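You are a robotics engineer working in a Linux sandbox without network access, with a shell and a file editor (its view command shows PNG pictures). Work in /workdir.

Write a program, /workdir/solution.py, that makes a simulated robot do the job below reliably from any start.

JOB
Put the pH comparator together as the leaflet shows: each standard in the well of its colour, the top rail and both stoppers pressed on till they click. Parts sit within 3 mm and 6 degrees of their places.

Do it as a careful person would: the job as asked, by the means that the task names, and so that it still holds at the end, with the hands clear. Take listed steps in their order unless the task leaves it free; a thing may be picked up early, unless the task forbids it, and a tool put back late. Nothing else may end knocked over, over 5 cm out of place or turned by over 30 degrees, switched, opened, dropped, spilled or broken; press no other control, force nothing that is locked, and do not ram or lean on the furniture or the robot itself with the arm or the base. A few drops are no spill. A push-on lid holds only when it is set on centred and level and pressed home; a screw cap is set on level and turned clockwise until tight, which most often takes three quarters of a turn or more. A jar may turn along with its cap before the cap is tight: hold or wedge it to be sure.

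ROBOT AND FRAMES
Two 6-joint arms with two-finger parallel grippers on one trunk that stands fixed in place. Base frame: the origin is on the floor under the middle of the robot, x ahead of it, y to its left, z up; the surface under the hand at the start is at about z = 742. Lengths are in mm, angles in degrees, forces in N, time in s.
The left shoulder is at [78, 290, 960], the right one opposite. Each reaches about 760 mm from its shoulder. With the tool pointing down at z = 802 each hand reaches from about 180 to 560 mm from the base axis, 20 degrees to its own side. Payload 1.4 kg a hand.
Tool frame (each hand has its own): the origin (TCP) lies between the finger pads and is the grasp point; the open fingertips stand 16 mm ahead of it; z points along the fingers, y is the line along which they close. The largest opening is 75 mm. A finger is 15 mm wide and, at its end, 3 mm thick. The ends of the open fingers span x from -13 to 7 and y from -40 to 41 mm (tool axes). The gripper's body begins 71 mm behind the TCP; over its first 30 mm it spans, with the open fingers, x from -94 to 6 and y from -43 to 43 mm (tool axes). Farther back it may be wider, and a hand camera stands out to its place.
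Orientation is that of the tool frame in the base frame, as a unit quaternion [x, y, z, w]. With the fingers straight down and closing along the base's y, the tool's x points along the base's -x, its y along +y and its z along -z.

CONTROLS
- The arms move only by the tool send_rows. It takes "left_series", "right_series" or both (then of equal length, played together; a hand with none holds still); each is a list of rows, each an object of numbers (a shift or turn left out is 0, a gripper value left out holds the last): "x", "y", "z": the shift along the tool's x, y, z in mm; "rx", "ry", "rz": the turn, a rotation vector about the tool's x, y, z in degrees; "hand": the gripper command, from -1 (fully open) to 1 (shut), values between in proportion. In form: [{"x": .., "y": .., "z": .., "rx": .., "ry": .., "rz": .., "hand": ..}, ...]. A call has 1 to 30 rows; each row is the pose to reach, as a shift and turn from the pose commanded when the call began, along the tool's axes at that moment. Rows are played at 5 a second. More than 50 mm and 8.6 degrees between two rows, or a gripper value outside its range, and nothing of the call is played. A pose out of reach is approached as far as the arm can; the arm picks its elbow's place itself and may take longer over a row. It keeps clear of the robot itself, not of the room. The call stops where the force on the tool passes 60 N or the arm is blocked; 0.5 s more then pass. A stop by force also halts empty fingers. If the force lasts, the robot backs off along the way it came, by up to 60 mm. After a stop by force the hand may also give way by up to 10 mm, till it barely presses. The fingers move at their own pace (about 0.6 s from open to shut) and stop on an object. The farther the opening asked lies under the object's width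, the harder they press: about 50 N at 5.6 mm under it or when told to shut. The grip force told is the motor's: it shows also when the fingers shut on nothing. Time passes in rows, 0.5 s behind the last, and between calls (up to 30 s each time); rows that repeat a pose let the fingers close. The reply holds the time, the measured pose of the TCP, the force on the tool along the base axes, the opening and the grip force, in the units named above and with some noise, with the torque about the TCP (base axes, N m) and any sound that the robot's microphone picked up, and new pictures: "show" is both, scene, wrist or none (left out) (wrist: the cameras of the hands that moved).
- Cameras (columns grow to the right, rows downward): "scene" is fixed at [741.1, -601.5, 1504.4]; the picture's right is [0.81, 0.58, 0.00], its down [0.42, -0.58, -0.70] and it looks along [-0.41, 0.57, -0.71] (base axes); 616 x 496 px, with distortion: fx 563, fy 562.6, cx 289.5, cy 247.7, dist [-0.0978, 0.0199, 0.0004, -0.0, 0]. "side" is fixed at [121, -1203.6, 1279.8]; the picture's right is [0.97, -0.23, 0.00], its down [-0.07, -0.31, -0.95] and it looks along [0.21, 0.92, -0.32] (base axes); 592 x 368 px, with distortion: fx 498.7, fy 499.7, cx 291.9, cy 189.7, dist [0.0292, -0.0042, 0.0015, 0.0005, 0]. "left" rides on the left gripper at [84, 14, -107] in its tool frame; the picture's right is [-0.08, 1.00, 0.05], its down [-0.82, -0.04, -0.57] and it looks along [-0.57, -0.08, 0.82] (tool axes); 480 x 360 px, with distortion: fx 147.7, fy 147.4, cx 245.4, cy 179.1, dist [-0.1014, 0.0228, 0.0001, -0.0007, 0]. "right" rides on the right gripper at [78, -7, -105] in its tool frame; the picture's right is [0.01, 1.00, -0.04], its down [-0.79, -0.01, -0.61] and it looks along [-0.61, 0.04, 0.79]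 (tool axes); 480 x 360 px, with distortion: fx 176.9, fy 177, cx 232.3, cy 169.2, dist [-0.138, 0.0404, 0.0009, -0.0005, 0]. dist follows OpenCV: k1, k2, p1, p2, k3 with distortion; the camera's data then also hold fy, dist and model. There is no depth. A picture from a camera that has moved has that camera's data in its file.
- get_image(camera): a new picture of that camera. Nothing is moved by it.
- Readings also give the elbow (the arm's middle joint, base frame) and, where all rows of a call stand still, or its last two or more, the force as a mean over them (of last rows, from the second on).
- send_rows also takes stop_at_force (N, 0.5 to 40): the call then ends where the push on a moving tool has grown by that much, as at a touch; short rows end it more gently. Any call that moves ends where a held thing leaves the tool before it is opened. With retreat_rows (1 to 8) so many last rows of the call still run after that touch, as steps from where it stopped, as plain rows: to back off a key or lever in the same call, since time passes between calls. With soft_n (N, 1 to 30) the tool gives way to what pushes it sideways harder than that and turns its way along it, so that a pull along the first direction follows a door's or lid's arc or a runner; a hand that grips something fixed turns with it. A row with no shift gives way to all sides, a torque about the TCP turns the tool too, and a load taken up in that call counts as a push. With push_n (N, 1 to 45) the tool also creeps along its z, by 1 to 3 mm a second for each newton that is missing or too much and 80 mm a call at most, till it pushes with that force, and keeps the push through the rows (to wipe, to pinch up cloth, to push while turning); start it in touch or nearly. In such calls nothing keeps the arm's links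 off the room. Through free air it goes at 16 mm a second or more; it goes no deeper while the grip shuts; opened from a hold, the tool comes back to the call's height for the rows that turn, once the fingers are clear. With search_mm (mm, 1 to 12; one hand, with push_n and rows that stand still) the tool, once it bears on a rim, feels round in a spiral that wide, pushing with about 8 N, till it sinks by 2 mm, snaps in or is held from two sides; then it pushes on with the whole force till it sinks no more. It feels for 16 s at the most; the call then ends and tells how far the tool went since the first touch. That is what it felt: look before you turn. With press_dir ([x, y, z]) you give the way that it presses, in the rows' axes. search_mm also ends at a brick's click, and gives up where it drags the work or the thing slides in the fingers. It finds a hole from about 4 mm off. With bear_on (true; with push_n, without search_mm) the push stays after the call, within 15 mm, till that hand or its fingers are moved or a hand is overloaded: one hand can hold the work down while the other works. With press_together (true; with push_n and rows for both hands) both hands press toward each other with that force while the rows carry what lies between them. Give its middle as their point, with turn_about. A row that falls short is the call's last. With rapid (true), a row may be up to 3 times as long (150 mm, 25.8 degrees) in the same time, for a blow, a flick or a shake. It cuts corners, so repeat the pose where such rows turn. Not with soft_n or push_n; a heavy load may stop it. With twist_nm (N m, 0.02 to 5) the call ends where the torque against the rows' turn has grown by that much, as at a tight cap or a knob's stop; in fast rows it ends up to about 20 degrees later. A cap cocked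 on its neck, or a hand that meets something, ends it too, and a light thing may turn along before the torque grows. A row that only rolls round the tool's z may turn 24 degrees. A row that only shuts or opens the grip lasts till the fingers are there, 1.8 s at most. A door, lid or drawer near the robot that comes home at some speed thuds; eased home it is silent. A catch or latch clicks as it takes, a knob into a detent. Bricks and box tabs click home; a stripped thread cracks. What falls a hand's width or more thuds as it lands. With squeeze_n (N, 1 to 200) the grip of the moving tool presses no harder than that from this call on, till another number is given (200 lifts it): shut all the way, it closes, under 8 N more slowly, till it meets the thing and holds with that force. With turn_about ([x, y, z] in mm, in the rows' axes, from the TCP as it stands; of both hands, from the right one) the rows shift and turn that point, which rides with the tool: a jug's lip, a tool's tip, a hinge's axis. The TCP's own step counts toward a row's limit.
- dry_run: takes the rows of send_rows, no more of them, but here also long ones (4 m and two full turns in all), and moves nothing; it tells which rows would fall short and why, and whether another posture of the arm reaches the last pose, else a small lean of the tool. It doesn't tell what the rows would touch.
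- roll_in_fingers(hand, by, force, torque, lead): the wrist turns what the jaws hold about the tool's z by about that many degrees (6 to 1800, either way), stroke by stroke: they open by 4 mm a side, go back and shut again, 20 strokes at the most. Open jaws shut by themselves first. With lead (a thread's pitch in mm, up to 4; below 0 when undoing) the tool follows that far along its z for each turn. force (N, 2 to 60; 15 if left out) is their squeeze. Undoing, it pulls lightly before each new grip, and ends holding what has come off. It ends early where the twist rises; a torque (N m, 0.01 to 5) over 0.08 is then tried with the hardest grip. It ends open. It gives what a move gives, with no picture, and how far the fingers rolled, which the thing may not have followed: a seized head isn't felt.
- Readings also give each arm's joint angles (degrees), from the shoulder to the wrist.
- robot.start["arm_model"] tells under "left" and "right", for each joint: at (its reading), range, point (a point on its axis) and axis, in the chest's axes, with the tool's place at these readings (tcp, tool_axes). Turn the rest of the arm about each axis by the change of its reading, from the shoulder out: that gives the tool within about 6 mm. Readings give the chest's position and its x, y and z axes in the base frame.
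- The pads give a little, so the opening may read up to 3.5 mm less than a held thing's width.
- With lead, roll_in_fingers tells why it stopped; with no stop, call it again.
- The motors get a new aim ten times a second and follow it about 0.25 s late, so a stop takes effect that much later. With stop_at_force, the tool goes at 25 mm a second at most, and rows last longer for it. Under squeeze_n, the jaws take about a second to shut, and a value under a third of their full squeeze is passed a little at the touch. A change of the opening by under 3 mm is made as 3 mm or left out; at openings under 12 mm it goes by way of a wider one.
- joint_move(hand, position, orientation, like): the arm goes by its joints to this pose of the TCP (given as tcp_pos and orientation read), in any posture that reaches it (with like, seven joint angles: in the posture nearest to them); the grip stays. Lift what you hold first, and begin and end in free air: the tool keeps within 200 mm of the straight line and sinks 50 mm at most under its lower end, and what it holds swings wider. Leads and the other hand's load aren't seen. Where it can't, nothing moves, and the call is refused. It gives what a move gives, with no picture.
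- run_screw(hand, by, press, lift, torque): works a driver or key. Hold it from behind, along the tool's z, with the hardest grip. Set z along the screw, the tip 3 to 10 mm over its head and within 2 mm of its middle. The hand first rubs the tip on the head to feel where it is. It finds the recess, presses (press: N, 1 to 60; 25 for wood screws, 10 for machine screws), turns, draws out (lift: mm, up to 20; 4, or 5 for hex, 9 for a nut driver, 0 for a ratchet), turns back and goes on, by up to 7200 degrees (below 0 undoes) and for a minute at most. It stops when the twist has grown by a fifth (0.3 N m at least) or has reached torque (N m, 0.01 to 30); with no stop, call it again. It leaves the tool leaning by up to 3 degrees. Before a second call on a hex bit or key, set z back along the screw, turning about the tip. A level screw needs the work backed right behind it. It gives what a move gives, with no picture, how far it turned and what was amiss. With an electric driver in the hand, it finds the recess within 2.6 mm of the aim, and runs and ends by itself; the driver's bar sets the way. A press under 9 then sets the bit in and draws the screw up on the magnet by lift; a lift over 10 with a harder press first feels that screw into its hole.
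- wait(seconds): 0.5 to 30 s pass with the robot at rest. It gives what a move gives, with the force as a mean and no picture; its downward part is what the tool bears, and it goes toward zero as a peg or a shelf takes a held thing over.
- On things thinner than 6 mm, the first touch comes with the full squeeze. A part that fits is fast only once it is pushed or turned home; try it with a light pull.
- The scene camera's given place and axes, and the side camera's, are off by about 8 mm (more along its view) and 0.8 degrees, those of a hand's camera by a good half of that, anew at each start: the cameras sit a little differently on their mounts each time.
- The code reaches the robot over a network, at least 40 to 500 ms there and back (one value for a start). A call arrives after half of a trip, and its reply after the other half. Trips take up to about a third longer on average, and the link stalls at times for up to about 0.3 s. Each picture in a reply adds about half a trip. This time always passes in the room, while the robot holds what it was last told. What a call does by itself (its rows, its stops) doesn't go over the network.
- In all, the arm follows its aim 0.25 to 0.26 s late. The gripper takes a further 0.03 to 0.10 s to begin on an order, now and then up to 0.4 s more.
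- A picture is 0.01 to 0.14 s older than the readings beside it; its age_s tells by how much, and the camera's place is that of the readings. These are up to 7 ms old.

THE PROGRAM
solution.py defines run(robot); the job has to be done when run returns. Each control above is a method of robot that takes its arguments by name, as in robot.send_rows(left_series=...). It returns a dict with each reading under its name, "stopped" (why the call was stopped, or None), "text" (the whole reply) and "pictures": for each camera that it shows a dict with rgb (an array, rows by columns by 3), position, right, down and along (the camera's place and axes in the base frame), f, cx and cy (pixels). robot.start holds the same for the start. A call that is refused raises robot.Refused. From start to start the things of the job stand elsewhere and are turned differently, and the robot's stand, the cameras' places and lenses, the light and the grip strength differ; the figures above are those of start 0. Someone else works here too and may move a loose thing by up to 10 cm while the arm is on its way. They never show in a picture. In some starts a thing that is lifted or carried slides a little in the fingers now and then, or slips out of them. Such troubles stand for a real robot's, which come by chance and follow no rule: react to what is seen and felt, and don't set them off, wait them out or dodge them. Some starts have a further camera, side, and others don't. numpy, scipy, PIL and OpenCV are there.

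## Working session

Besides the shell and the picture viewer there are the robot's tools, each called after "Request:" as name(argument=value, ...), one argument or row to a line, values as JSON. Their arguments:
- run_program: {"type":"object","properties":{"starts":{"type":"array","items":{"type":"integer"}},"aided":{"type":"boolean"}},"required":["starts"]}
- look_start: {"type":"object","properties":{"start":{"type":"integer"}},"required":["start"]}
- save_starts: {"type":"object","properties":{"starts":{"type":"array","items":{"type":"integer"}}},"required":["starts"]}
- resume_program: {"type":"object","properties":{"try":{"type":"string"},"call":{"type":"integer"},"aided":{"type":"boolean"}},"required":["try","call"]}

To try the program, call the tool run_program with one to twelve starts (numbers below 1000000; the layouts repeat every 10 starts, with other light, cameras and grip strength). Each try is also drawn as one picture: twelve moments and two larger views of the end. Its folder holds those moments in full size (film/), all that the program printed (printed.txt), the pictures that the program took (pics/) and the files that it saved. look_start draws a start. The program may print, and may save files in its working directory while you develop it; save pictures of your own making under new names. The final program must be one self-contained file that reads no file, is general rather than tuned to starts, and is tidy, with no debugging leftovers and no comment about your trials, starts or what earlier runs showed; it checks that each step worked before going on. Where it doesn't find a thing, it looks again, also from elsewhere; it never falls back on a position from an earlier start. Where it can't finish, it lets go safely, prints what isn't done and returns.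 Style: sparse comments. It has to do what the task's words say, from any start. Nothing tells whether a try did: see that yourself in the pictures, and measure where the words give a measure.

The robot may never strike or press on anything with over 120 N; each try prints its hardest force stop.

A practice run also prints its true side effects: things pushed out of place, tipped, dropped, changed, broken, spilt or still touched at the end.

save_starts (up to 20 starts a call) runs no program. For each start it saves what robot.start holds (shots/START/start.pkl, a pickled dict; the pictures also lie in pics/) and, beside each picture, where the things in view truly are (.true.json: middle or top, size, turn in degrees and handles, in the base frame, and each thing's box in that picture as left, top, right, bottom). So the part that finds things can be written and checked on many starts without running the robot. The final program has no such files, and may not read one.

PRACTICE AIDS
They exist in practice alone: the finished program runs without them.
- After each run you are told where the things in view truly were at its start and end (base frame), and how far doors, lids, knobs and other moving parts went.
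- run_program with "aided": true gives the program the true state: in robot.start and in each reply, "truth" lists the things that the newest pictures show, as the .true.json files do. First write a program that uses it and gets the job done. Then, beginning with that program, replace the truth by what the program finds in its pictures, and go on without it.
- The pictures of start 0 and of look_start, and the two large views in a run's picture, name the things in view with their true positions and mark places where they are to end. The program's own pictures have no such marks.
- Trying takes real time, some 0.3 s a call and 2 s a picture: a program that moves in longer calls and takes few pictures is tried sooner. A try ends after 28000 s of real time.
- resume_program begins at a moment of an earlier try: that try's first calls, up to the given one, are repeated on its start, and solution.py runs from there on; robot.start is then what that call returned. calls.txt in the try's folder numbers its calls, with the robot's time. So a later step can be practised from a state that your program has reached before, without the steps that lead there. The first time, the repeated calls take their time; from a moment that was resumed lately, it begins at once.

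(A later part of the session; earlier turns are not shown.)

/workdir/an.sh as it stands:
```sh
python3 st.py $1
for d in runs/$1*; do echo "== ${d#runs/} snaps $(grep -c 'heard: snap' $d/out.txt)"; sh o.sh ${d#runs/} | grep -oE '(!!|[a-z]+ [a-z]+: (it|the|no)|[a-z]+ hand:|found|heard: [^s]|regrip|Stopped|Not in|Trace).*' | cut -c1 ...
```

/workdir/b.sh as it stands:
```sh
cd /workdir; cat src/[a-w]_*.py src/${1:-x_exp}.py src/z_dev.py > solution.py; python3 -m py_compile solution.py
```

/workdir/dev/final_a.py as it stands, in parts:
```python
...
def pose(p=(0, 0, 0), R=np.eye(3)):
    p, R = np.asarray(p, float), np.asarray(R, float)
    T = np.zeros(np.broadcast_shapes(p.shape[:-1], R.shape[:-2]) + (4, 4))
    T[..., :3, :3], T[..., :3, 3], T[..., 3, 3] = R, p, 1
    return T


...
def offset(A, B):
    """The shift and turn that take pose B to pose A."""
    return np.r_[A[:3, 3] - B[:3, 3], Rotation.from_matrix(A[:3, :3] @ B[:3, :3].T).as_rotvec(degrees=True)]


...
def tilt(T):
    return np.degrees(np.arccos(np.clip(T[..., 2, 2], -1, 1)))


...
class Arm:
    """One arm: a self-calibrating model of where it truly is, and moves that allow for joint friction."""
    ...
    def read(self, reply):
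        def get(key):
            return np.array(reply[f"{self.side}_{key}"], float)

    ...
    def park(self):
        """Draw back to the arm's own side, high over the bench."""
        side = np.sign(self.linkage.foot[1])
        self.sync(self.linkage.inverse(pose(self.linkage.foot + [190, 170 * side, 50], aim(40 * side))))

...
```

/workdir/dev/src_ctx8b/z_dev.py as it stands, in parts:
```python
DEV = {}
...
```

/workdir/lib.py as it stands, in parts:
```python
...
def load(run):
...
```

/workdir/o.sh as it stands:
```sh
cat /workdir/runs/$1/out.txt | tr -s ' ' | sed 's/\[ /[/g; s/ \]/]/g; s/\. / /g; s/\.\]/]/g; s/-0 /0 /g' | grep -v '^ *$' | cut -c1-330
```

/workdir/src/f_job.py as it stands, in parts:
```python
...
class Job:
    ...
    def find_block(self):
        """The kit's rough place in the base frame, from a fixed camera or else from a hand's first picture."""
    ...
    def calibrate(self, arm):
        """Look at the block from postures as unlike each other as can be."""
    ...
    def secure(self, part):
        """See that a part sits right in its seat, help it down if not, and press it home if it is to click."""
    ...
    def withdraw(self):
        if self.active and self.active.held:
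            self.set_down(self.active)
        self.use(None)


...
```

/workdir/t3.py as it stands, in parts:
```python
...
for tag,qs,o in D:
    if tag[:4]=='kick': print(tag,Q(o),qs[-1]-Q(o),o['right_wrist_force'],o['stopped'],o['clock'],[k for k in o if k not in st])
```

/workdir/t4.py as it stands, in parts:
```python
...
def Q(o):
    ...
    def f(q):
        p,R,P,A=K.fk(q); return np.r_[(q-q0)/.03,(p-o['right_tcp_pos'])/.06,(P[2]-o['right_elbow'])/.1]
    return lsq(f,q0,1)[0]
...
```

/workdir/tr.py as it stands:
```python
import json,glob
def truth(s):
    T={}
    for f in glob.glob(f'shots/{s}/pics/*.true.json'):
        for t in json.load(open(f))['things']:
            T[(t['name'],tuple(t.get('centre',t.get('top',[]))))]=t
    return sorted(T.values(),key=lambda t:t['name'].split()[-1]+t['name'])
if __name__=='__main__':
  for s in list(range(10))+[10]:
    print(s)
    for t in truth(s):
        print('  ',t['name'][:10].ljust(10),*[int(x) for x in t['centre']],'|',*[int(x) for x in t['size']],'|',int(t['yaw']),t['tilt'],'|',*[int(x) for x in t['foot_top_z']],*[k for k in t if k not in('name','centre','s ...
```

Request:
run_program(
  starts=[100,101,102,103,104,105,106,107,108,109,111,113],
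)

```text
start 100: the program ran to its end; ended at 1198 s after 480 calls; force stops 0; side effects: none; picture: runs/038_start100/film.png
truly, at the start (base frame, mm): green standard middle [468.0, 286.0, 780.0], turned -167.0 degrees; purple standard middle [301.0, 206.0, 780.0], turned 159.0 degrees; orange standard middle [352.0, 274.0, 780.0], turned -172.0 degrees; blue standard middle [295.0, 268.0, 780.0], turned -149.0 degrees; red standard middle [417.0, 218.0, 780.0], turned 113.0 degrees; teal standard middle [407.0, 254.0, 780.0], turned 72.0 degrees; yellow standard middle [359.0, 212.0, 780.0], turned 149.0 degrees; opal screen middle [332.0, -287.0, 779.0], turned -81.0 degrees; comparator cell middle [510.0, -260.0, 775.0], turned -117.0 degrees; comparator cell middle [464.0, -303.0, 775.0], turned -138.0 degrees; indicator bottle middle [545.0, -316.0, 778.0], turned 158.0 degrees; top rail middle [342.0, -24.0, 764.0], turned -86.0 degrees; cell stopper middle [365.0, -193.0, 760.0], turned -65.0 degrees; cell stopper middle [382.0, -99.0, 760.0], turned 8.0 degrees; brown work board middle [446.0, -28.0, 755.0], turned -84.0 degrees; comparator block middle [472.0, -25.0, 785.0], turned -84.0 degrees
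truly, at the end (base frame, mm): green standard middle [489.0, -24.0, 788.0], turned -158.0 degrees; purple standard middle [498.0, -116.0, 788.0], turned 89.0 degrees; orange standard middle [483.0, 38.0, 788.0], turned -133.0 degrees; blue standard middle [495.0, -86.0, 788.0], turned 141.0 degrees; red standard middle [480.0, 69.0, 788.0], turned 152.0 degrees; teal standard middle [492.0, -55.0, 788.0], turned 92.0 degrees; yellow standard middle [486.0, 7.0, 788.0], turned -161.0 degrees; opal screen middle [505.0, -23.0, 787.0], turned 96.0 degrees; comparator cell middle [446.0, -13.0, 783.0], turned -107.0 degrees; comparator cell middle [440.0, 49.0, 783.0], turned -109.0 degrees; indicator bottle middle [454.0, -97.0, 786.0], turned 168.0 degrees; top rail middle [489.0, -24.0, 821.0], turned -84.0 degrees; cell stopper middle [440.0, 49.0, 810.0], turned -56.0 degrees; cell stopper middle [446.0, -13.0, 810.0], turned 19.0 degrees
The comparator is put together.

start 101: the program ran to its end; ended at 1708 s after 694 calls; force stops 0; side effects: none; picture: runs/038_start101/film.png
truly, at the start (base frame, mm): green standard middle [527.0, 326.0, 770.0], turned -56.0 degrees; purple standard middle [563.0, 368.0, 770.0], turned 59.0 degrees; orange standard middle [464.0, 378.0, 770.0], turned 34.0 degrees; blue standard middle [519.0, 386.0, 770.0], turned -36.0 degrees; red standard middle [416.0, 311.0, 770.0], turned -153.0 degrees; teal standard middle [383.0, 365.0, 770.0], turned 88.0 degrees; yellow standard middle [472.0, 318.0, 770.0], turned -47.0 degrees; opal screen middle [482.0, -166.0, 769.0], turned 98.0 degrees; comparator cell middle [452.0, -141.0, 765.0], turned 152.0 degrees; comparator cell middle [546.0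, -194.0, 765.0], turned 168.0 degrees; indicator bottle middle [604.0, -293.0, 761.0], turned 162.0 degrees; top rail middle [419.0, 170.0, 751.0], turned 108.0 degrees; cell stopper middle [674.0, -158.0, 750.0], turned -10.0 degrees; cell stopper middle [544.0, -299.0, 743.0], turned -167.0 degrees
truly, at the end (base frame, mm): green standard middle [605.0, 97.0, 777.0], turned -47.0 degrees; purple standard middle [617.0, 8.0, 777.0], turned 70.0 degrees; orange standard middle [597.0, 155.0, 777.0], turned 38.0 degrees; blue standard middle [612.0, 37.0, 777.0], turned -36.0 degrees; red standard middle [592.0, 185.0, 777.0], turned -143.0 degrees; teal standard middle [609.0, 67.0, 777.0], turned 56.0 degrees; yellow standard middle [601.0, 126.0, 777.0], turned -37.0 degrees; opal screen middle [619.0, 99.0, 776.0], turned 98.0 degrees; comparator cell middle [555.0, 165.0, 773.0], turned -179.0 degrees; comparator cell middle [563.0, 106.0, 773.0], turned -160.0 degrees; indicator bottle middle [573.0, 25.0, 775.0], turned -164.0 degrees; top rail middle [604.0, 97.0, 809.0], turned 98.0 degrees; cell stopper middle [563.0, 106.0, 799.0], turned 20.0 degrees; cell stopper middle [555.0, 165.0, 799.0], turned -119.0 degrees
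The comparator is put together.

start 102: the program ran to its end; ended at 1369 s after 539 calls; force stops 0; side effects: none; picture: runs/038_start102/film.png
truly, at the start (base frame, mm): green standard middle [553.0, 108.0, 766.0], turned 160.0 degrees; purple standard middle [452.0, 87.0, 766.0], turned 24.0 degrees; orange standard middle [503.0, 59.0, 766.0], turned -43.0 degrees; blue standard middle [510.0, 146.0, 766.0], turned -131.0 degrees; red standard middle [566.0, 144.0, 766.0], turned 142.0 degrees; teal standard middle [464.0, 126.0, 766.0], turned 79.0 degrees; yellow standard middle [608.0, 164.0, 766.0], turned -37.0 degrees; opal screen middle [436.0, -397.0, 766.0], turned 88.0 degrees; comparator cell middle [464.0, -494.0, 762.0], turned 161.0 degrees; comparator cell middle [416.0, -218.0, 762.0], turned -73.0 degrees; indicator bottle middle [550.0, -542.0, 757.0], turned 23.0 degrees; top rail middle [453.0, -158.0, 751.0], turned 88.0 degrees; cell stopper middle [537.0, -327.0, 747.0], turned -16.0 degrees; cell stopper middle [486.0, -244.0, 747.0], turned 77.0 degrees; brown work board middle [561.0, -155.0, 742.0], turned -92.0 degrees; comparator block middle [585.0, -156.0, 771.0], turned -92.0 degrees
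truly, at the end (base frame, mm): green standard middle [603.0, -156.0, 774.0], turned 120.0 degrees; purple standard middle [600.0, -246.0, 774.0], turned -27.0 degrees; orange standard middle [605.0, -96.0, 774.0], turned -81.0 degrees; blue standard middle [601.0, -216.0, 774.0], turned 179.0 degrees; red standard middle [606.0, -67.0, 774.0], turned 111.0 degrees; teal standard middle [602.0, -186.0, 774.0], turned 30.0 degrees; yellow standard middle [604.0, -126.0, 774.0], turned -103.0 degrees; opal screen middle [618.0, -158.0, 773.0], turned -92.0 degrees; comparator cell middle [566.0, -80.0, 769.0], turned -149.0 degrees; comparator cell middle [564.0, -140.0, 769.0], turned -73.0 degrees; indicator bottle middle [561.0, -222.0, 772.0], turned 53.0 degrees; top rail middle [603.0, -157.0, 806.0], turned 88.0 degrees; cell stopper middle [563.0, -140.0, 796.0], turned 94.0 degrees; cell stopper middle [566.0, -80.0, 796.0], turned 117.0 degrees
The comparator is put together.

start 103: the program ran to its end; ended at 1443 s after 570 calls; force stops 0; side effects: none; picture: runs/038_start103/film.png
truly, at the start (base frame, mm): green standard middle [438.0, 276.0, 782.0], turned 120.0 degrees; purple standard middle [562.0, 246.0, 782.0], turned -86.0 degrees; orange standard middle [558.0, 306.0, 782.0], turned -140.0 degrees; blue standard middle [604.0, 336.0, 782.0], turned 45.0 degrees; red standard middle [486.0, 323.0, 782.0], turned -20.0 degrees; teal standard middle [496.0, 266.0, 782.0], turned -31.0 degrees; yellow standard middle [451.0, 239.0, 782.0], turned 77.0 degrees; opal screen middle [490.0, -255.0, 781.0], turned 107.0 degrees; comparator cell middle [543.0, -324.0, 777.0], turned 74.0 degrees; comparator cell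 middle [440.0, -342.0, 770.0], turned 47.0 degrees; indicator bottle middle [630.0, -398.0, 773.0], turned 150.0 degrees; top rail middle [503.0, 215.0, 760.0], turned 6.0 degrees; cell stopper middle [526.0, -164.0, 762.0], turned 165.0 degrees; cell stopper middle [425.0, -122.0, 755.0], turned -49.0 degrees
truly, at the end (base frame, mm): green standard middle [633.0, 16.0, 789.0], turned 111.0 degrees; purple standard middle [623.0, -73.0, 789.0], turned -127.0 degrees; orange standard middle [640.0, 75.0, 789.0], turned -153.0 degrees; blue standard middle [627.0, -43.0, 789.0], turned 35.0 degrees; red standard middle [644.0, 104.0, 789.0], turned -31.0 degrees; teal standard middle [630.0, -14.0, 789.0], turned -41.0 degrees; yellow standard middle [636.0, 45.0, 789.0], turned 75.0 degrees; opal screen middle [648.0, 13.0, 788.0], turned -97.0 degrees; comparator cell middle [595.0, 35.0, 785.0], turned 116.0 degrees; comparator cell middle [602.0, 94.0, 785.0], turned 96.0 degrees; indicator bottle middle [586.0, -45.0, 787.0], turned -170.0 degrees; top rail middle [633.0, 16.0, 821.0], turned -97.0 degrees; cell stopper middle [595.0, 35.0, 811.0], turned -157.0 degrees; cell stopper middle [602.0, 94.0, 811.0], turned -59.0 degrees
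middle stopper: left hand: stopped in row 4 (left hand): the arm was blocked (hand on something outside); the commanded pose is now the measured one
The comparator is put together.

start 104: the program ran to its end; ended at 1576 s after 611 calls; force stops 0; side effects: none; picture: runs/038_start104/film.png
truly, at the start (base frame, mm): green standard middle [379.0, 254.0, 768.0], turned 15.0 degrees; purple standard middle [419.0, 327.0, 768.0], turned -93.0 degrees; orange standard middle [323.0, 240.0, 768.0], turned 67.0 degrees; blue standard middle [364.0, 314.0, 768.0], turned 87.0 degrees; red standard middle [251.0, 262.0, 768.0], turned 76.0 degrees; teal standard middle [268.0, 226.0, 768.0], turned 75.0 degrees; yellow standard middle [308.0, 300.0, 768.0], turned 163.0 degrees; opal screen middle [403.0, -250.0, 767.0], turned 100.0 degrees; comparator cell middle [369.0, -128.0, 763.0], turned 130.0 degrees; comparator cell middle [532.0, -214.0, 763.0], turned 61.0 degrees; indicator bottle middle [591.0, -258.0, 766.0], turned -95.0 degrees; top rail middle [308.0, 72.0, 751.0], turned -68.0 degrees; cell stopper middle [408.0, -385.0, 740.0], turned -42.0 degrees; cell stopper middle [308.0, -151.0, 740.0], turned -133.0 degrees; brown work board middle [442.0, 20.0, 743.0], turned -76.0 degrees; comparator block middle [466.0, 26.0, 772.0], turned -76.0 degrees
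truly, at the end (base frame, mm): green standard middle [487.0, 27.0, 775.0], turned 46.0 degrees; purple standard middle [508.0, -61.0, 775.0], turned -94.0 degrees; orange standard middle [473.0, 87.0, 775.0], turned 137.0 degrees; blue standard middle [501.0, -31.0, 775.0], turned 76.0 degrees; red standard middle [466.0, 117.0, 775.0], turned 175.0 degrees; teal standard middle [494.0, -1.0, 775.0], turned 3.0 degrees; yellow standard middle [480.0, 57.0, 775.0], turned 122.0 degrees; opal screen middle [502.0, 32.0, 774.0], turned 104.0 degrees; comparator cell middle [444.0, 33.0, 770.0], turned 119.0 degrees; comparator cell middle [430.0, 92.0, 770.0], turned 101.0 degrees; indicator bottle middle [464.0, -48.0, 773.0], turned -66.0 degrees; top rail middle [488.0, 28.0, 808.0], turned -76.0 degrees; cell stopper middle [444.0, 33.0, 797.0], turned 11.0 degrees; cell stopper middle [430.0, 92.0, 797.0], turned 6.0 degrees
opal screen: the fingers don't get down round it
top rail: it isn't where it was
middle stopper: it wasn't between the fingers
The comparator is put together.

start 105: the program ran to its end; ended at 1290 s after 498 calls; force stops 0; side effects: none; picture: runs/038_start105/film.png
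truly, at the start (base frame, mm): green standard middle [335.0, 217.0, 783.0], turned 12.0 degrees; purple standard middle [400.0, 162.0, 783.0], turned -66.0 degrees; orange standard middle [457.0, 169.0, 783.0], turned -68.0 degrees; blue standard middle [463.0, 211.0, 783.0], turned -41.0 degrees; red standard middle [401.0, 203.0, 783.0], turned -50.0 degrees; teal standard middle [342.0, 155.0, 783.0], turned -113.0 degrees; yellow standard middle [507.0, 238.0, 783.0], turned 179.0 degrees; opal screen middle [404.0, -339.0, 782.0], turned 97.0 degrees; comparator cell middle [352.0, -188.0, 778.0], turned -4.0 degrees; comparator cell middle [509.0, -337.0, 778.0], turned 38.0 degrees; indicator bottle middle [513.0, -471.0, 773.0], turned -177.0 degrees; top rail middle [398.0, -69.0, 766.0], turned 97.0 degrees; cell stopper middle [430.0, -306.0, 762.0], turned -54.0 degrees; cell stopper middle [536.0, -245.0, 762.0], turned 114.0 degrees; brown work board middle [492.0, -74.0, 758.0], turned -83.0 degrees; comparator block middle [517.0, -71.0, 787.0], turned -83.0 degrees
truly, at the end (base frame, mm): green standard middle [534.0, -69.0, 790.0], turned -38.0 degrees; purple standard middle [546.0, -161.0, 790.0], turned -116.0 degrees; orange standard middle [527.0, -8.0, 790.0], turned -38.0 degrees; blue standard middle [541.0, -130.0, 790.0], turned -91.0 degrees; red standard middle [523.0, 23.0, 790.0], turned -11.0 degrees; teal standard middle [538.0, -100.0, 790.0], turned -163.0 degrees; yellow standard middle [531.0, -38.0, 790.0], turned 178.0 degrees; opal screen middle [550.0, -68.0, 789.0], turned -83.0 degrees; comparator cell middle [484.0, 2.0, 785.0], turned -4.0 degrees; comparator cell middle [491.0, -58.0, 785.0], turned 68.0 degrees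; indicator bottle middle [502.0, -143.0, 788.0], turned -147.0 degrees; top rail middle [534.0, -69.0, 823.0], turned -83.0 degrees; cell stopper middle [484.0, 2.0, 812.0], turned -14.0 degrees; cell stopper middle [491.0, -58.0, 812.0], turned 44.0 degrees
The comparator is put together.

start 106: the program ran to its end; ended at 1487 s after 551 calls; force stops 0; side effects: none; picture: runs/038_start106/film.png
truly, at the start (base frame, mm): green standard middle [330.0, 269.0, 782.0], turned -92.0 degrees; purple standard middle [356.0, 233.0, 782.0], turned -80.0 degrees; orange standard middle [288.0, 195.0, 782.0], turned -154.0 degrees; blue standard middle [288.0, 284.0, 782.0], turned 19.0 degrees; red standard middle [411.0, 215.0, 782.0], turned 111.0 degrees; teal standard middle [459.0, 315.0, 782.0], turned 42.0 degrees; yellow standard middle [402.0, 305.0, 782.0], turned 64.0 degrees; opal screen middle [381.0, -254.0, 781.0], turned 95.0 degrees; comparator cell middle [433.0, -367.0, 777.0], turned -125.0 degrees; comparator cell middle [563.0, -254.0, 777.0], turned 128.0 degrees; indicator bottle middle [472.0, -406.0, 772.0], turned 41.0 degrees; top rail middle [348.0, -6.0, 765.0], turned 107.0 degrees; cell stopper middle [512.0, -152.0, 761.0], turned 18.0 degrees; cell stopper middle [412.0, -235.0, 761.0], turned 15.0 degrees; brown work board middle [462.0, 3.0, 757.0], turned -80.0 degrees; comparator block middle [486.0, 7.0, 786.0], turned -80.0 degrees
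truly, at the end (base frame, mm): green standard middle [503.0, 10.0, 789.0], turned -31.0 degrees; purple standard middle [520.0, -80.0, 789.0], turned -130.0 degrees; orange standard middle [492.0, 71.0, 789.0], turned -74.0 degrees; blue standard middle [515.0, -50.0, 789.0], turned -41.0 degrees; red standard middle [486.0, 101.0, 789.0], turned 150.0 degrees; teal standard middle [509.0, -20.0, 789.0], turned 52.0 degrees; yellow standard middle [498.0, 40.0, 789.0], turned 74.0 degrees; opal screen middle [519.0, 12.0, 788.0], turned 100.0 degrees; comparator cell middle [449.0, 78.0, 784.0], turned -74.0 degrees; comparator cell middle [460.0, 18.0, 784.0], turned 170.0 degrees; indicator bottle middle [476.0, -65.0, 787.0], turned 71.0 degrees; top rail middle [503.0, 10.0, 822.0], turned -79.0 degrees; cell stopper middle [449.0, 78.0, 811.0], turned -2.0 degrees; cell stopper middle [460.0, 18.0, 811.0], turned 46.0 degrees
The comparator is put together.

start 107: the program ran to its end; ended at 1138 s after 475 calls; force stops 0; side effects: none; picture: runs/038_start107/film.png
truly, at the start (base frame, mm): green standard middle [472.0, 45.0, 768.0], turned 61.0 degrees; purple standard middle [528.0, 38.0, 768.0], turned 63.0 degrees; orange standard middle [472.0, 135.0, 768.0], turned -129.0 degrees; blue standard middle [396.0, 71.0, 768.0], turned 177.0 degrees; red standard middle [423.0, 113.0, 768.0], turned 40.0 degrees; teal standard middle [592.0, 92.0, 768.0], turned 168.0 degrees; yellow standard middle [533.0, 127.0, 768.0], turned 70.0 degrees; opal screen middle [355.0, -434.0, 767.0], turned 83.0 degrees; comparator cell middle [376.0, -578.0, 756.0], turned 18.0 degrees; comparator cell middle [423.0, -366.0, 764.0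], turned -118.0 degrees; indicator bottle middle [483.0, -545.0, 766.0], turned -101.0 degrees; top rail middle [416.0, -106.0, 752.0], turned -83.0 degrees; cell stopper middle [324.0, -269.0, 741.0], turned 39.0 degrees; cell stopper middle [308.0, -523.0, 748.0], turned -28.0 degrees; brown work board middle [503.0, -202.0, 744.0], turned -97.0 degrees; comparator block middle [528.0, -205.0, 773.0], turned -97.0 degrees
truly, at the end (base frame, mm): green standard middle [545.0, -207.0, 776.0], turned 10.0 degrees; purple standard middle [534.0, -297.0, 776.0], turned 23.0 degrees; orange standard middle [553.0, -146.0, 776.0], turned -178.0 degrees; blue standard middle [538.0, -267.0, 776.0], turned 128.0 degrees; red standard middle [556.0, -116.0, 776.0], turned -1.0 degrees; teal standard middle [541.0, -237.0, 776.0], turned 128.0 degrees; yellow standard middle [549.0, -177.0, 776.0], turned 20.0 degrees; opal screen middle [560.0, -208.0, 775.0], turned -97.0 degrees; comparator cell middle [514.0, -126.0, 771.0], turned 68.0 degrees; comparator cell middle [507.0, -187.0, 771.0], turned -107.0 degrees; indicator bottle middle [496.0, -270.0, 774.0], turned -81.0 degrees; top rail middle [545.0, -207.0, 808.0], turned 83.0 degrees; cell stopper middle [507.0, -187.0, 798.0], turned 69.0 degrees; cell stopper middle [514.0, -126.0, 798.0], turned 62.0 degrees
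The comparator is put together.

start 108: the program ran to its end; ended at 2273 s after 707 calls; force stops 0; side effects: none; picture: runs/038_start108/film.png
truly, at the start (base frame, mm): green standard middle [327.0, 181.0, 770.0], turned -56.0 degrees; purple standard middle [384.0, 240.0, 770.0], turned -79.0 degrees; orange standard middle [381.0, 202.0, 770.0], turned 115.0 degrees; blue standard middle [495.0, 237.0, 770.0], turned -127.0 degrees; red standard middle [440.0, 238.0, 770.0], turned 7.0 degrees; teal standard middle [329.0, 241.0, 770.0], turned 31.0 degrees; yellow standard middle [438.0, 178.0, 770.0], turned 2.0 degrees; opal screen middle [316.0, -298.0, 769.0], turned 89.0 degrees; comparator cell middle [522.0, -360.0, 766.0], turned 114.0 degrees; comparator cell middle [352.0, -267.0, 766.0], turned 4.0 degrees; indicator bottle middle [378.0, -491.0, 761.0], turned -137.0 degrees; top rail middle [340.0, -37.0, 755.0], turned 89.0 degrees; cell stopper middle [414.0, -346.0, 751.0], turned -151.0 degrees; cell stopper middle [307.0, -48.0, 751.0], turned 30.0 degrees; brown work board middle [437.0, -58.0, 746.0], turned -91.0 degrees; comparator block middle [461.0, -59.0, 775.0], turned -91.0 degrees
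truly, at the end (base frame, mm): green standard middle [478.0, -59.0, 778.0], turned -117.0 degrees; purple standard middle [476.0, -148.0, 778.0], turned -139.0 degrees; orange standard middle [479.0, 0.0, 778.0], turned 145.0 degrees; blue standard middle [477.0, -119.0, 778.0], turned -127.0 degrees; red standard middle [480.0, 30.0, 778.0], turned 28.0 degrees; teal standard middle [477.0, -89.0, 778.0], turned 91.0 degrees; yellow standard middle [478.0, -30.0, 778.0], turned 22.0 degrees; opal screen middle [493.0, -59.0, 777.0], turned 89.0 degrees; comparator cell middle [522.0, -360.0, 766.0], turned 114.0 degrees; comparator cell middle [352.0, -267.0, 766.0], turned 4.0 degrees; indicator bottle middle [378.0, -491.0, 761.0], turned -137.0 degrees; top rail middle [438.0, -203.0, 752.0], turned 177.0 degrees; cell stopper middle [414.0, -346.0, 751.0], turned -151.0 degrees; cell stopper middle [307.0, -48.0, 751.0], turned 30.0 degrees
top rail: it isn't where it was
top rail: it wasn't between the fingers
Stopped: the top rail couldn't be put in.
Not in place: top rail, middle cell, outer cell, middle stopper, outer stopper, indicator bottle

start 109: the program ran to its end; ended at 1244 s after 515 calls; force stops 0; side effects: none; picture: runs/038_start109/film.png
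truly, at the start (base frame, mm): green standard middle [478.0, 34.0, 772.0], turned -117.0 degrees; purple standard middle [596.0, 16.0, 772.0], turned -5.0 degrees; orange standard middle [537.0, 25.0, 772.0], turned -94.0 degrees; blue standard middle [463.0, 88.0, 772.0], turned 154.0 degrees; red standard middle [603.0, 107.0, 772.0], turned 154.0 degrees; teal standard middle [665.0, 70.0, 772.0], turned -161.0 degrees; yellow standard middle [547.0, 89.0, 772.0], turned 173.0 degrees; opal screen middle [397.0, -474.0, 771.0], turned 81.0 degrees; comparator cell middle [465.0, -402.0, 767.0], turned -130.0 degrees; comparator cell middle [384.0, -369.0, 767.0], turned -36.0 degrees; indicator bottle middle [458.0, -519.0, 770.0], turned -126.0 degrees; top rail middle [447.0, -191.0, 755.0], turned 76.0 degrees; cell stopper middle [392.0, -250.0, 751.0], turned -67.0 degrees; cell stopper middle [438.0, -483.0, 751.0], turned -135.0 degrees; brown work board middle [561.0, -236.0, 746.0], turned -99.0 degrees; comparator block middle [586.0, -240.0, 777.0], turned -99.0 degrees
truly, at the end (base frame, mm): green standard middle [604.0, -243.0, 780.0], turned -170.0 degrees; purple standard middle [589.0, -337.0, 780.0], turned -55.0 degrees; orange standard middle [614.0, -180.0, 780.0], turned -133.0 degrees; blue standard middle [594.0, -306.0, 780.0], turned 105.0 degrees; red standard middle [619.0, -148.0, 780.0], turned 125.0 degrees; teal standard middle [599.0, -275.0, 780.0], turned 131.0 degrees; yellow standard middle [609.0, -211.0, 780.0], turned 133.0 degrees; opal screen middle [620.0, -246.0, 779.0], turned -99.0 degrees; comparator cell middle [564.0, -221.0, 775.0], turned -114.0 degrees; comparator cell middle [574.0, -158.0, 775.0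], turned 6.0 degrees; indicator bottle middle [550.0, -307.0, 778.0], turned -96.0 degrees; top rail middle [604.0, -243.0, 814.0], turned 81.0 degrees; cell stopper middle [564.0, -221.0, 803.0], turned -48.0 degrees; cell stopper middle [574.0, -158.0, 803.0], turned -84.0 degrees
The comparator is put together.

start 111: the program ran to its end; ended at 1150 s after 480 calls; force stops 0; side effects: none; picture: runs/038_start111/film.png
truly, at the start (base frame, mm): green standard middle [527.0, 326.0, 770.0], turned -56.0 degrees; purple standard middle [563.0, 368.0, 770.0], turned 59.0 degrees; orange standard middle [464.0, 378.0, 770.0], turned 34.0 degrees; blue standard middle [519.0, 386.0, 770.0], turned -36.0 degrees; red standard middle [416.0, 311.0, 770.0], turned -153.0 degrees; teal standard middle [383.0, 365.0, 770.0], turned 88.0 degrees; yellow standard middle [472.0, 318.0, 770.0], turned -47.0 degrees; opal screen middle [482.0, -166.0, 769.0], turned 98.0 degrees; comparator cell middle [452.0, -141.0, 765.0], turned 152.0 degrees; comparator cell middle [546.0, -194.0, 765.0], turned 168.0 degrees; indicator bottle middle [604.0, -293.0, 761.0], turned 162.0 degrees; top rail middle [419.0, 170.0, 751.0], turned 108.0 degrees; cell stopper middle [674.0, -158.0, 750.0], turned -10.0 degrees; cell stopper middle [544.0, -299.0, 743.0], turned -167.0 degrees
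truly, at the end (base frame, mm): green standard middle [605.0, 96.0, 777.0], turned -46.0 degrees; purple standard middle [616.0, 7.0, 777.0], turned 69.0 degrees; orange standard middle [597.0, 155.0, 777.0], turned 38.0 degrees; blue standard middle [612.0, 37.0, 777.0], turned -36.0 degrees; red standard middle [592.0, 185.0, 777.0], turned -134.0 degrees; teal standard middle [608.0, 66.0, 777.0], turned 58.0 degrees; yellow standard middle [600.0, 126.0, 777.0], turned -32.0 degrees; opal screen middle [619.0, 98.0, 776.0], turned 98.0 degrees; comparator cell middle [555.0, 165.0, 773.0], turned -168.0 degrees; comparator cell middle [562.0, 106.0, 773.0], turned -163.0 degrees; indicator bottle middle [574.0, 25.0, 775.0], turned -167.0 degrees; top rail middle [604.0, 96.0, 809.0], turned 98.0 degrees; cell stopper middle [562.0, 106.0, 799.0], turned 20.0 degrees; cell stopper middle [555.0, 165.0, 799.0], turned -119.0 degrees
The comparator is put together.

start 113: the program ran to its end; ended at 4494 s after 2048 calls; force stops 0; side effects: none; picture: runs/038_start113/film.png
truly, at the start (base frame, mm): green standard middle [438.0, 276.0, 782.0], turned 120.0 degrees; purple standard middle [562.0, 246.0, 782.0], turned -86.0 degrees; orange standard middle [558.0, 306.0, 782.0], turned -140.0 degrees; blue standard middle [604.0, 336.0, 782.0], turned 45.0 degrees; red standard middle [486.0, 323.0, 782.0], turned -20.0 degrees; teal standard middle [496.0, 266.0, 782.0], turned -31.0 degrees; yellow standard middle [451.0, 239.0, 782.0], turned 77.0 degrees; opal screen middle [490.0, -255.0, 781.0], turned 107.0 degrees; comparator cell middle [543.0, -324.0, 777.0], turned 74.0 degrees; comparator cell middle [440.0, -342.0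, 770.0], turned 47.0 degrees; indicator bottle middle [630.0, -398.0, 773.0], turned 150.0 degrees; top rail middle [501.0, 215.0, 760.0], turned 6.0 degrees; cell stopper middle [526.0, -164.0, 762.0], turned 165.0 degrees; cell stopper middle [425.0, -122.0, 755.0], turned -49.0 degrees
truly, at the end (base frame, mm): green standard middle [587.0, 23.0, 789.0], turned 140.0 degrees; purple standard middle [611.0, -62.0, 789.0], turned -130.0 degrees; orange standard middle [570.0, 80.0, 789.0], turned -130.0 degrees; blue standard middle [603.0, -34.0, 789.0], turned 50.0 degrees; red standard middle [562.0, 108.0, 789.0], turned -13.0 degrees; teal standard middle [595.0, -5.0, 789.0], turned -26.0 degrees; yellow standard middle [578.0, 52.0, 789.0], turned 95.0 degrees; opal screen middle [602.0, 27.0, 788.0], turned -74.0 degrees; comparator cell middle [545.0, 26.0, 785.0], turned 132.0 degrees; comparator cell middle [528.0, 83.0, 785.0], turned 99.0 degrees; indicator bottle middle [568.0, -52.0, 787.0], turned -178.0 degrees; top rail middle [587.0, 23.0, 821.0], turned -74.0 degrees; cell stopper middle [545.0, 26.0, 811.0], turned -153.0 degrees; cell stopper middle [528.0, 83.0, 811.0], turned -66.0 degrees
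lace to press
top rail: left hand: stopped in row 4 (left hand): the arm was blocked (hand on something outside); the commanded pose is now the measured one
top rail: left hand: stopped in row 4 (left hand): the arm was blocked (hand on something outside); the commanded pose is now the measured one
top rail: right hand: stopped in row 4 (right hand): the arm was blocked (hand on something outside); the commanded pose is now the measured one
top rail: left hand: stopped in row 4 (left hand): the arm was blocked (hand on something outside); the commanded pose is now the measured one
top rail: left hand: stopped in row 4 (left hand): the arm was blocked (hand on something outside); the commanded pose is now the measured one
top rail: right hand: stopped in row 4 (right hand): the arm was blocked (hand on something outside); the commanded pose is now the measured one
top rail: right hand: stopped in row 4 (right hand): the arm was blocked (hand on something outside); the commanded pose is now the measured one
top rail: left hand: stopped in row 4 (left hand): the arm was blocked (hand on something outside); the commanded pose is now the measured one
top rail: right hand: stopped in row 4 (right hand): the arm was blocked (hand on something outside); the commanded pose is now the measured one
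top rail: no hand reaches the place to press
top rail: no hand reaches the place to press
top rail: no hand reaches the place to press
top rail: no hand reaches the place to press
top rail: left hand: stopped in row 4 (left hand): the arm was blocked (hand on something outside); the commanded pose is now the measured one
top rail: left hand: stopped in row 4 (left hand): the arm was blocked (hand on something outside); the commanded pose is now the measured one
top rail: right hand: stopped in row 4 (right hand): the arm was blocked (hand on something outside); the commanded pose is now the measured one
top rail: right hand: stopped in row 4 (right hand): the arm was blocked (hand on something outside); the commanded pose is now the measured one
top rail: left hand: stopped in row 4 (left hand): the arm was blocked (hand on something outside); the commanded pose is now the measured one
top rail: right hand: stopped in row 4 (right hand): the arm was blocked (hand on something outside); the commanded pose is now the measured one
top rail: left hand: stopped in row 4 (left hand): the arm was blocked; the commanded pose is now the measured one
The comparator is put together.
```

```bash
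cd /workdir; ls runs/038_start108 runs/038_start108/film | tr '\n' ' '; ls runs/038_start108/pics | wc -l; ls runs/038_start108/pics | tail -3; sed -n '400,403p' runs/038_start108/calls.txt | cut -c1-200; cut -c1-75 runs/038_start113/printed.txt | sed 's/\(left\|right\) hand/H/g' | uniq -c | head -20
```

```text
runs/038_start108: calls.txt film film.png pics printed.txt solution.py  runs/038_start108/film: 00_0s.png 01_62s.png 02_107s.png 03_194s.png 04_346s.png 05_487s.png 06_754s.png 07_1019s.png 08_1288s.png 09_1612s.png 10_1906s.png 11_2273s.png 336
765_right.png
767_right.json
767_right.png
400 1172.2 s send_rows
401 1175.1 s send_rows
402 1180.4 s send_rows
403 1183.3 s send_rows
      2 top rail: H: stopped in row 4 (H): the arm was blocked (han
      1 top rail: H: stopped in row 4 (H): the arm was blocked (h
      1 top rail: H: stopped in row 4 (H): the arm was blocked (han
      1 top rail: H: stopped in row 4 (H): the arm was blocked (h
      2 top rail: H: stopped in row 4 (H): the arm was blocked (han
      4 top rail: no hand reaches the place to press
      1 top rail: H: stopped in row 4 (H): the arm was blocked (h
      1 top rail: H: stopped in row 4 (H): the arm was blocked (han
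      2 top rail: H: stopped in row 4 (H): the arm was blocked (h
      1 top rail: H: stopped in row 4 (H): the arm was blocked (han
      2 top rail: H: stopped in row 4 (H): the arm was blocked (h
      1 top rail: H: stopped in row 4 (H): the arm was blocked (han
      4 top rail: no hand reaches the place to press
      2 top rail: H: stopped in row 4 (H): the arm was blocked (han
      1 top rail: H: stopped in row 4 (H): the arm was blocked (h
      2 top rail: H: stopped in row 4 (H): the arm was blocked (han
      1 top rail: H: stopped in row 4 (H): the arm was blocked (h
      2 top rail: H: stopped in row 4 (H): the arm was blocked (han
      1 top rail: H: stopped in row 4 (H): the arm was blocked (h
      4 top rail: no hand reaches the place to press
```

View /workdir/runs/038_start108/film.png

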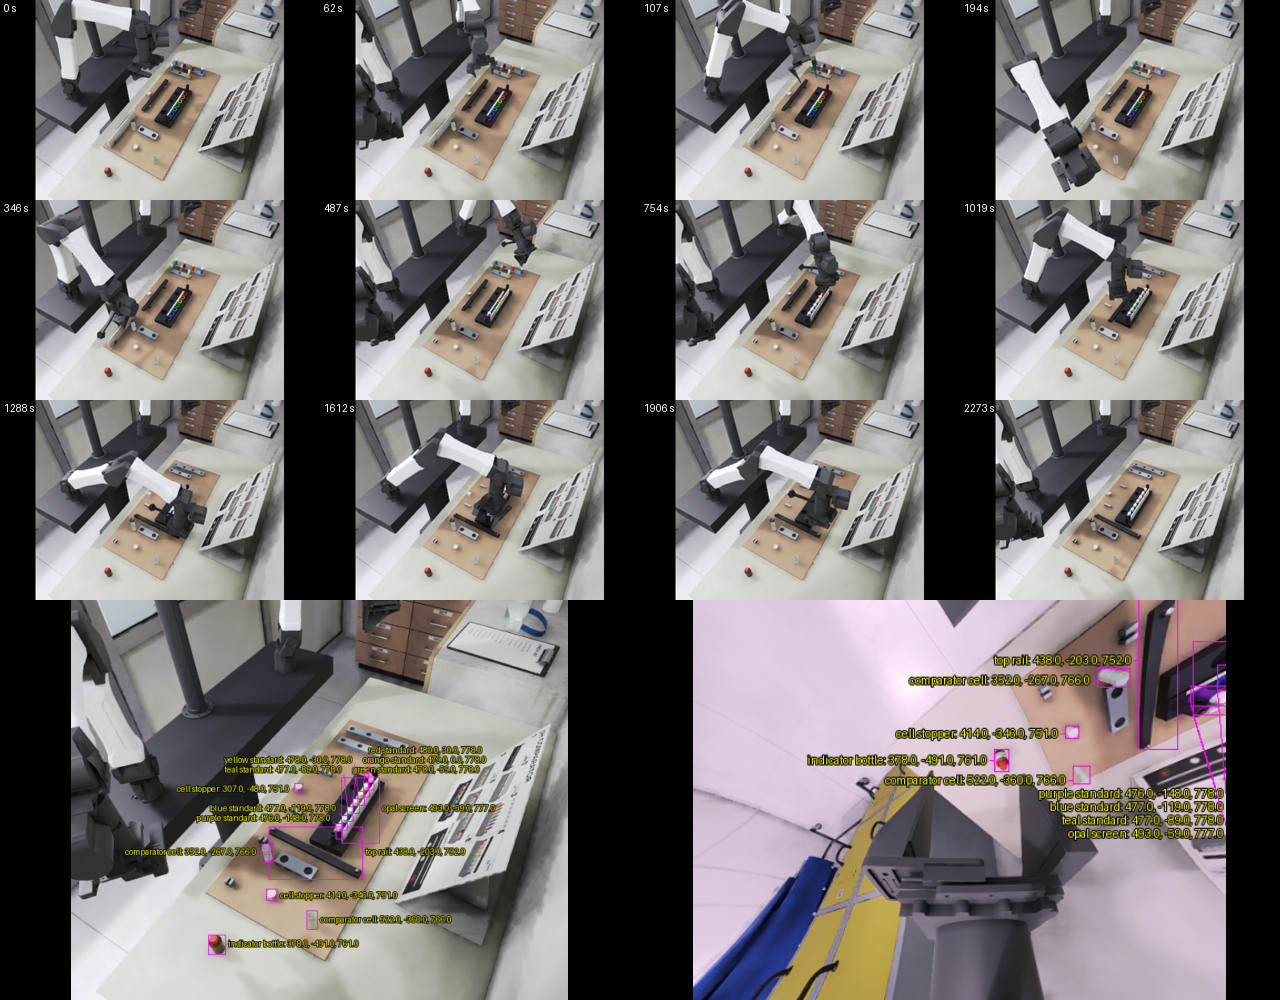

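```bash
cd /workdir && export OMP_NUM_THREADS=1 OPENBLAS_NUM_THREADS=1 && cat > t2.py <<'E'
from lib import *
for r in sorted(glob.glob('runs/0[23][0-9]_*/log.pkl')):
    t=open(r[:-7]+'out.txt').read()
    if 'heard: snap' not in t and 'blocked' not in t: continue
    L=pickle.load(open(r,'rb')); log=L['log']; seq=[]; out=[]
    for i,(n,k,o) in enumerate(log):
        if n=='send_rows':
            side=list(k)[0].split('_')[0]; rows=list(k.values())[0]
            F=o[side+'_wrist_force'][2]
            if len(rows)==4 and F>6 and 'x' in rows[0] and rows[2]==rows[3]:
                seq.append((norm([rows[3][c] for c in 'xyz']),F,norm(np.subtract(o[side+'_tcp_pos'],log[i-1][2].get(side+'_tcp_pos',0))),'B'*('blocked' in (o['stopped'] or ''))+'S'*('snap' in o['text']))); continue
        if len(seq)>7 or seq and 'B' in seq[-1][3]: out.append(f"n{len(seq)} sum{sum(s[0] for s in seq):.0f} step{seq[-1][0]:.0f} F{max(s[1] for s in seq):.0f} mv{seq[-1][2]:.1f}{seq[-1][3]}")
        seq=[]
    if out: print(r[5:-8],' | '.join(out))
E
python3 t2.py; grep -o 'row [0-9]*' runs/038_start113/printed.txt | sort | uniq -c
```

```text
026_start5 n9 sum167 step18 F36 mv2.3S
026_start6 n8 sum115 step14 F33 mv1.7S | n10 sum119 step12 F36 mv1.4S
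026_start9 n11 sum196 step17 F39 mv1.0 | n9 sum166 step19 F36 mv1.6 | n11 sum176 step15 F38 mv1.0 | n11 sum191 step16 F40 mv1.2 | n9 sum181 step19 F35 mv1.2 | n8 sum130 step16 F33 mv0.7 | n10 sum186 step18 F39 mv1.2
027_start23 n8 sum181 step19 F30 mv3.3 | n8 sum187 step21 F29 mv3.3
031_start25 n10 sum184 step17 F38 mv1.8S | n8 sum117 step14 F35 mv1.7S | n10 sum162 step16 F37 mv1.6S
032_start33 n9 sum231 step23 F36 mv1.7S | n8 sum177 step19 F32 mv1.5S
032_start36 n10 sum118 step12 F37 mv1.3S
036_start41 n12 sum200 step16 F45 mv0.9
037_start47 n8 sum121 step14 F33 mv1.8S | n8 sum104 step12 F32 mv1.2S | n8 sum118 step14 F33 mv1.3S
037_start48 n8 sum109 step13 F31 mv2.8S
037_start51 n8 sum206 step24 F34 mv1.4
     58 row 4
```

```bash
cd /workdir && cat src/x_res.py src/x_exp.py; python3 - <<'E'
import re
L=[l.split() for l in open('runs/038_start113/calls.txt')]
t=[float(l[1]) for l in L if l[0].isdigit()]
d=[b-a for a,b in zip(t,t[1:])]
i=0; out=[]
while i<len(d):
    j=i
    while j<len(d) and d[j]<2.3: j+=1
    if j-i>=6: out.append((i,j-i,t[i]))
    i=j+1
print(len(out),out[:8],out[-4:])
E
sh o.sh 026_start9 | grep -c blocked; sh o.sh 027_start23 | grep -c blocked; sed -n '335,350p' runs/038_start113/calls.txt | tr '\n' '|'
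```

```text
_init, _fit = Job.__init__, Job.fit
def init(self, robot):
    _init(self, robot)
    self.seated = self.parts[:SEATED]
    for p in self.seated: p.T = p.seat.T
Job.__init__ = init
Job.fit = lambda self, part: None if part in self.seated else _fit(self, part)
SEATED = 4

def main(robot):
    job = Job(robot); DEV['job'] = job
    job.prepare()
    part = job.parts[8]; n = 0
    flip = pose(28.9 * UP, about(1, 180))
    def to(spots):
        ways = best_carry(job.arms, part, spots, job.others(part)); k = np.argmin([w[0] for w in ways])
        c, arm, T, gap = ways[k]
        print('LAY', c)
        job.pick(arm, part, T, gap)
        try: job.put(arm, spots[k])
        except Setback as e:
            print('!!', e)
            if arm.held: job.set_down(arm)
        job.search(part)
    for k in range(9):
        try:
            if tilt(part.T) < 30:
                n += 1
                to(lying_spots(part, job.others(part)))
                if n % 2 and 70 < tilt(part.T) < 110:
                    to([Spot(RACKS, pose((-138.4, y, 2.7)), 0, tipped(part, -44, -36, 0, 36, 44) @ flip, flip) for y in (19, -5, 42)])
            else:
                job.carry(part)
        except Setback as e:
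            print('!!', e); job.search(part)
        print('TRUTH', [(t['centre'], t['tilt']) for l in DEV['log'][-8:] for t in l[2].get('truth') or [] if 'rail' in t['name']][-1:])
    job.withdraw()
62 [(376, 6, 933.8), (392, 10, 968.2), (410, 13, 1000.6), (457, 13, 1096.5), (476, 11, 1129.9), (499, 10, 1170.9), (521, 10, 1212.4), (538, 12, 1242.2)] [(1795, 10, 3954.1), (1816, 9, 3993.7), (1835, 7, 4027.7), (2010, 7, 4415.1)]
0
2
335 835.9 s send_rows|336 837.0 s send_rows|337 839.7 s send_rows|338 839.8 s get_image|339 845.2 s send_rows|340 847.8 s send_rows|341 847.9 s get_image|342 850.4 s send_rows|343 852.9 s send_rows|344 854.1 s send_rows|345 856.5 s send_rows|346 859.5 s send_rows|347 865.9 s send_rows|348 868.7 s send_rows|349 871.7 s send_rows|350 874.6 s send_rows|
```

```bash
cd /workdir && grep -v send_rows runs/038_start113/calls.txt | awk '$1>340 && $1<520 {printf "%s%s ", $1, substr($4,1,1)}'; cat > src/x_press.py <<'E'

def main(robot):
    job = Job(robot); DEV['job'] = job
    for arm in job.arms: arm.park()
    kit = job.find_block()
    job.seated = job.parts[:8]
    for p in job.parts[:9]: p.T = p.seat.T
    job.block.spread = np.diag([5, 5, 2]) ** 2
    for arm in job.arms:
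        arm.kit = kit; job.calibrate(arm)
    print('block', offset(job.block.T, pose()))
    press = Arm.press
    def spy(self, *a):
        print('press', self.side, self.q.round(), round(180 - tilt(self.tool)), offset(job.block.T, pose())[[0,1,5]]); press(self, *a)
    Arm.press = spy
    job.secure(job.parts[8])
    job.withdraw()
E
sh b.sh x_press
```

```text
341g 352g 354g 365g 371g 386g 388g 390g 403j 405g 407g 409g 424j 426g 428g 429j 430j 433g 445g 446j 447j 450g 451j 452j 455g 467j 469g 470j 471j 474g 476g 488j 490g 492g 493j 494j 497g 510j 512g 513j 514j 517g 519g 
```

Request:
resume_program(
  try="038_start113",
  call=365,
)

```text
start 113: the program ran to its end; ended at 1028 s after 47 calls; force stops 0; side effects: pc rail is still touched; picture: runs/039_start113/film.png
truly, at the start (base frame, mm): green standard middle [438.0, 276.0, 782.0], turned 120.0 degrees; purple standard middle [562.0, 246.0, 782.0], turned -86.0 degrees; orange standard middle [558.0, 306.0, 782.0], turned -140.0 degrees; blue standard middle [604.0, 336.0, 782.0], turned 45.0 degrees; red standard middle [486.0, 323.0, 782.0], turned -20.0 degrees; teal standard middle [496.0, 266.0, 782.0], turned -31.0 degrees; yellow standard middle [451.0, 239.0, 782.0], turned 77.0 degrees; opal screen middle [490.0, -255.0, 781.0], turned 107.0 degrees; comparator cell middle [543.0, -324.0, 777.0], turned 74.0 degrees; comparator cell middle [440.0, -342.0, 770.0], turned 47.0 degrees; indicator bottle middle [630.0, -398.0, 773.0], turned 150.0 degrees; top rail middle [501.0, 215.0, 760.0], turned 6.0 degrees; cell stopper middle [526.0, -164.0, 762.0], turned 165.0 degrees; cell stopper middle [425.0, -122.0, 755.0], turned -49.0 degrees
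truly, at the end (base frame, mm): green standard middle [588.0, 4.0, 789.0], turned 99.0 degrees; purple standard middle [563.0, -81.0, 789.0], turned -156.0 degrees; orange standard middle [605.0, 61.0, 789.0], turned -161.0 degrees; blue standard middle [571.0, -53.0, 789.0], turned 16.0 degrees; red standard middle [613.0, 89.0, 789.0], turned -42.0 degrees; teal standard middle [580.0, -25.0, 789.0], turned -61.0 degrees; yellow standard middle [597.0, 32.0, 789.0], turned 57.0 degrees; opal screen middle [603.0, 0.0, 788.0], turned -107.0 degrees; comparator cell middle [543.0, -324.0, 777.0], turned 74.0 degrees; comparator cell middle [440.0, -342.0, 770.0], turned 47.0 degrees; indicator bottle middle [630.0, -398.0, 773.0], turned 150.0 degrees; top rail middle [598.0, -59.0, 913.0], turned -41.0 degrees; cell stopper middle [514.0, -157.0, 762.0], turned 152.0 degrees; cell stopper middle [425.0, -122.0, 755.0], turned -49.0 degrees; comparator block middle [573.0, 8.0, 786.0], turned -107.0 degrees; brown work board middle [583.0, 11.0, 758.0], turned -86.0 degrees
ble(f"the {arm.side} hand's camera can't make out the block")
<run_path>.Trouble: the left hand's camera can't make out the block

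 cpu 7 pics 16
```

```bash
cd /workdir && ls -d runs/039*; sh o.sh $(basename $(ls -d runs/039*)) | cut -c1-120 | sed 's/ False//' | tr '\n' '|' | cut -c1-4200
```

```text
runs/039_start113
Traceback (most recent call last):| File "solution.py", line 1938, in run| main(Spy())| ~~~~^^^^^^^| File "solution.py", line 1882, in main| arm.kit = kit; job.calibrate(arm)| ~~~~~~~~~~~~~^^^^^| File "solution.py", line 1463, in calibrate| raise Trouble(f"the {arm.side} hand's camera can't make out the block")|<run_path>.Trouble: the left hand's camera can't make out the block|
```

Request:
resume_program(
  try="038_start113",
  call=386,
)

```text
start 113: the program ran to its end; ended at 1513 s after 261 calls; force stops 0; side effects: none; picture: runs/040_start113/film.png
truly, at the start (base frame, mm): green standard middle [438.0, 276.0, 782.0], turned 120.0 degrees; purple standard middle [562.0, 246.0, 782.0], turned -86.0 degrees; orange standard middle [558.0, 306.0, 782.0], turned -140.0 degrees; blue standard middle [604.0, 336.0, 782.0], turned 45.0 degrees; red standard middle [486.0, 323.0, 782.0], turned -20.0 degrees; teal standard middle [496.0, 266.0, 782.0], turned -31.0 degrees; yellow standard middle [451.0, 239.0, 782.0], turned 77.0 degrees; opal screen middle [490.0, -255.0, 781.0], turned 107.0 degrees; comparator cell middle [543.0, -324.0, 777.0], turned 74.0 degrees; comparator cell middle [440.0, -342.0, 770.0], turned 47.0 degrees; indicator bottle middle [630.0, -398.0, 773.0], turned 150.0 degrees; top rail middle [501.0, 215.0, 760.0], turned 6.0 degrees; cell stopper middle [526.0, -164.0, 762.0], turned 165.0 degrees; cell stopper middle [425.0, -122.0, 755.0], turned -49.0 degrees
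truly, at the end (base frame, mm): green standard middle [661.0, 20.0, 789.0], turned 125.0 degrees; purple standard middle [674.0, -68.0, 789.0], turned -131.0 degrees; orange standard middle [652.0, 79.0, 789.0], turned -138.0 degrees; blue standard middle [669.0, -39.0, 789.0], turned 41.0 degrees; red standard middle [648.0, 108.0, 789.0], turned -16.0 degrees; teal standard middle [665.0, -10.0, 789.0], turned -36.0 degrees; yellow standard middle [657.0, 49.0, 789.0], turned 81.0 degrees; opal screen middle [675.0, 23.0, 788.0], turned -82.0 degrees; comparator cell middle [543.0, -324.0, 777.0], turned 74.0 degrees; comparator cell middle [440.0, -342.0, 770.0], turned 47.0 degrees; indicator bottle middle [630.0, -398.0, 773.0], turned 150.0 degrees; top rail middle [661.0, 20.0, 822.0], turned -82.0 degrees; cell stopper middle [526.0, -164.0, 762.0], turned 165.0 degrees; cell stopper middle [425.0, -122.0, 755.0], turned -49.0 degrees
 cpu 16 pics 44
```

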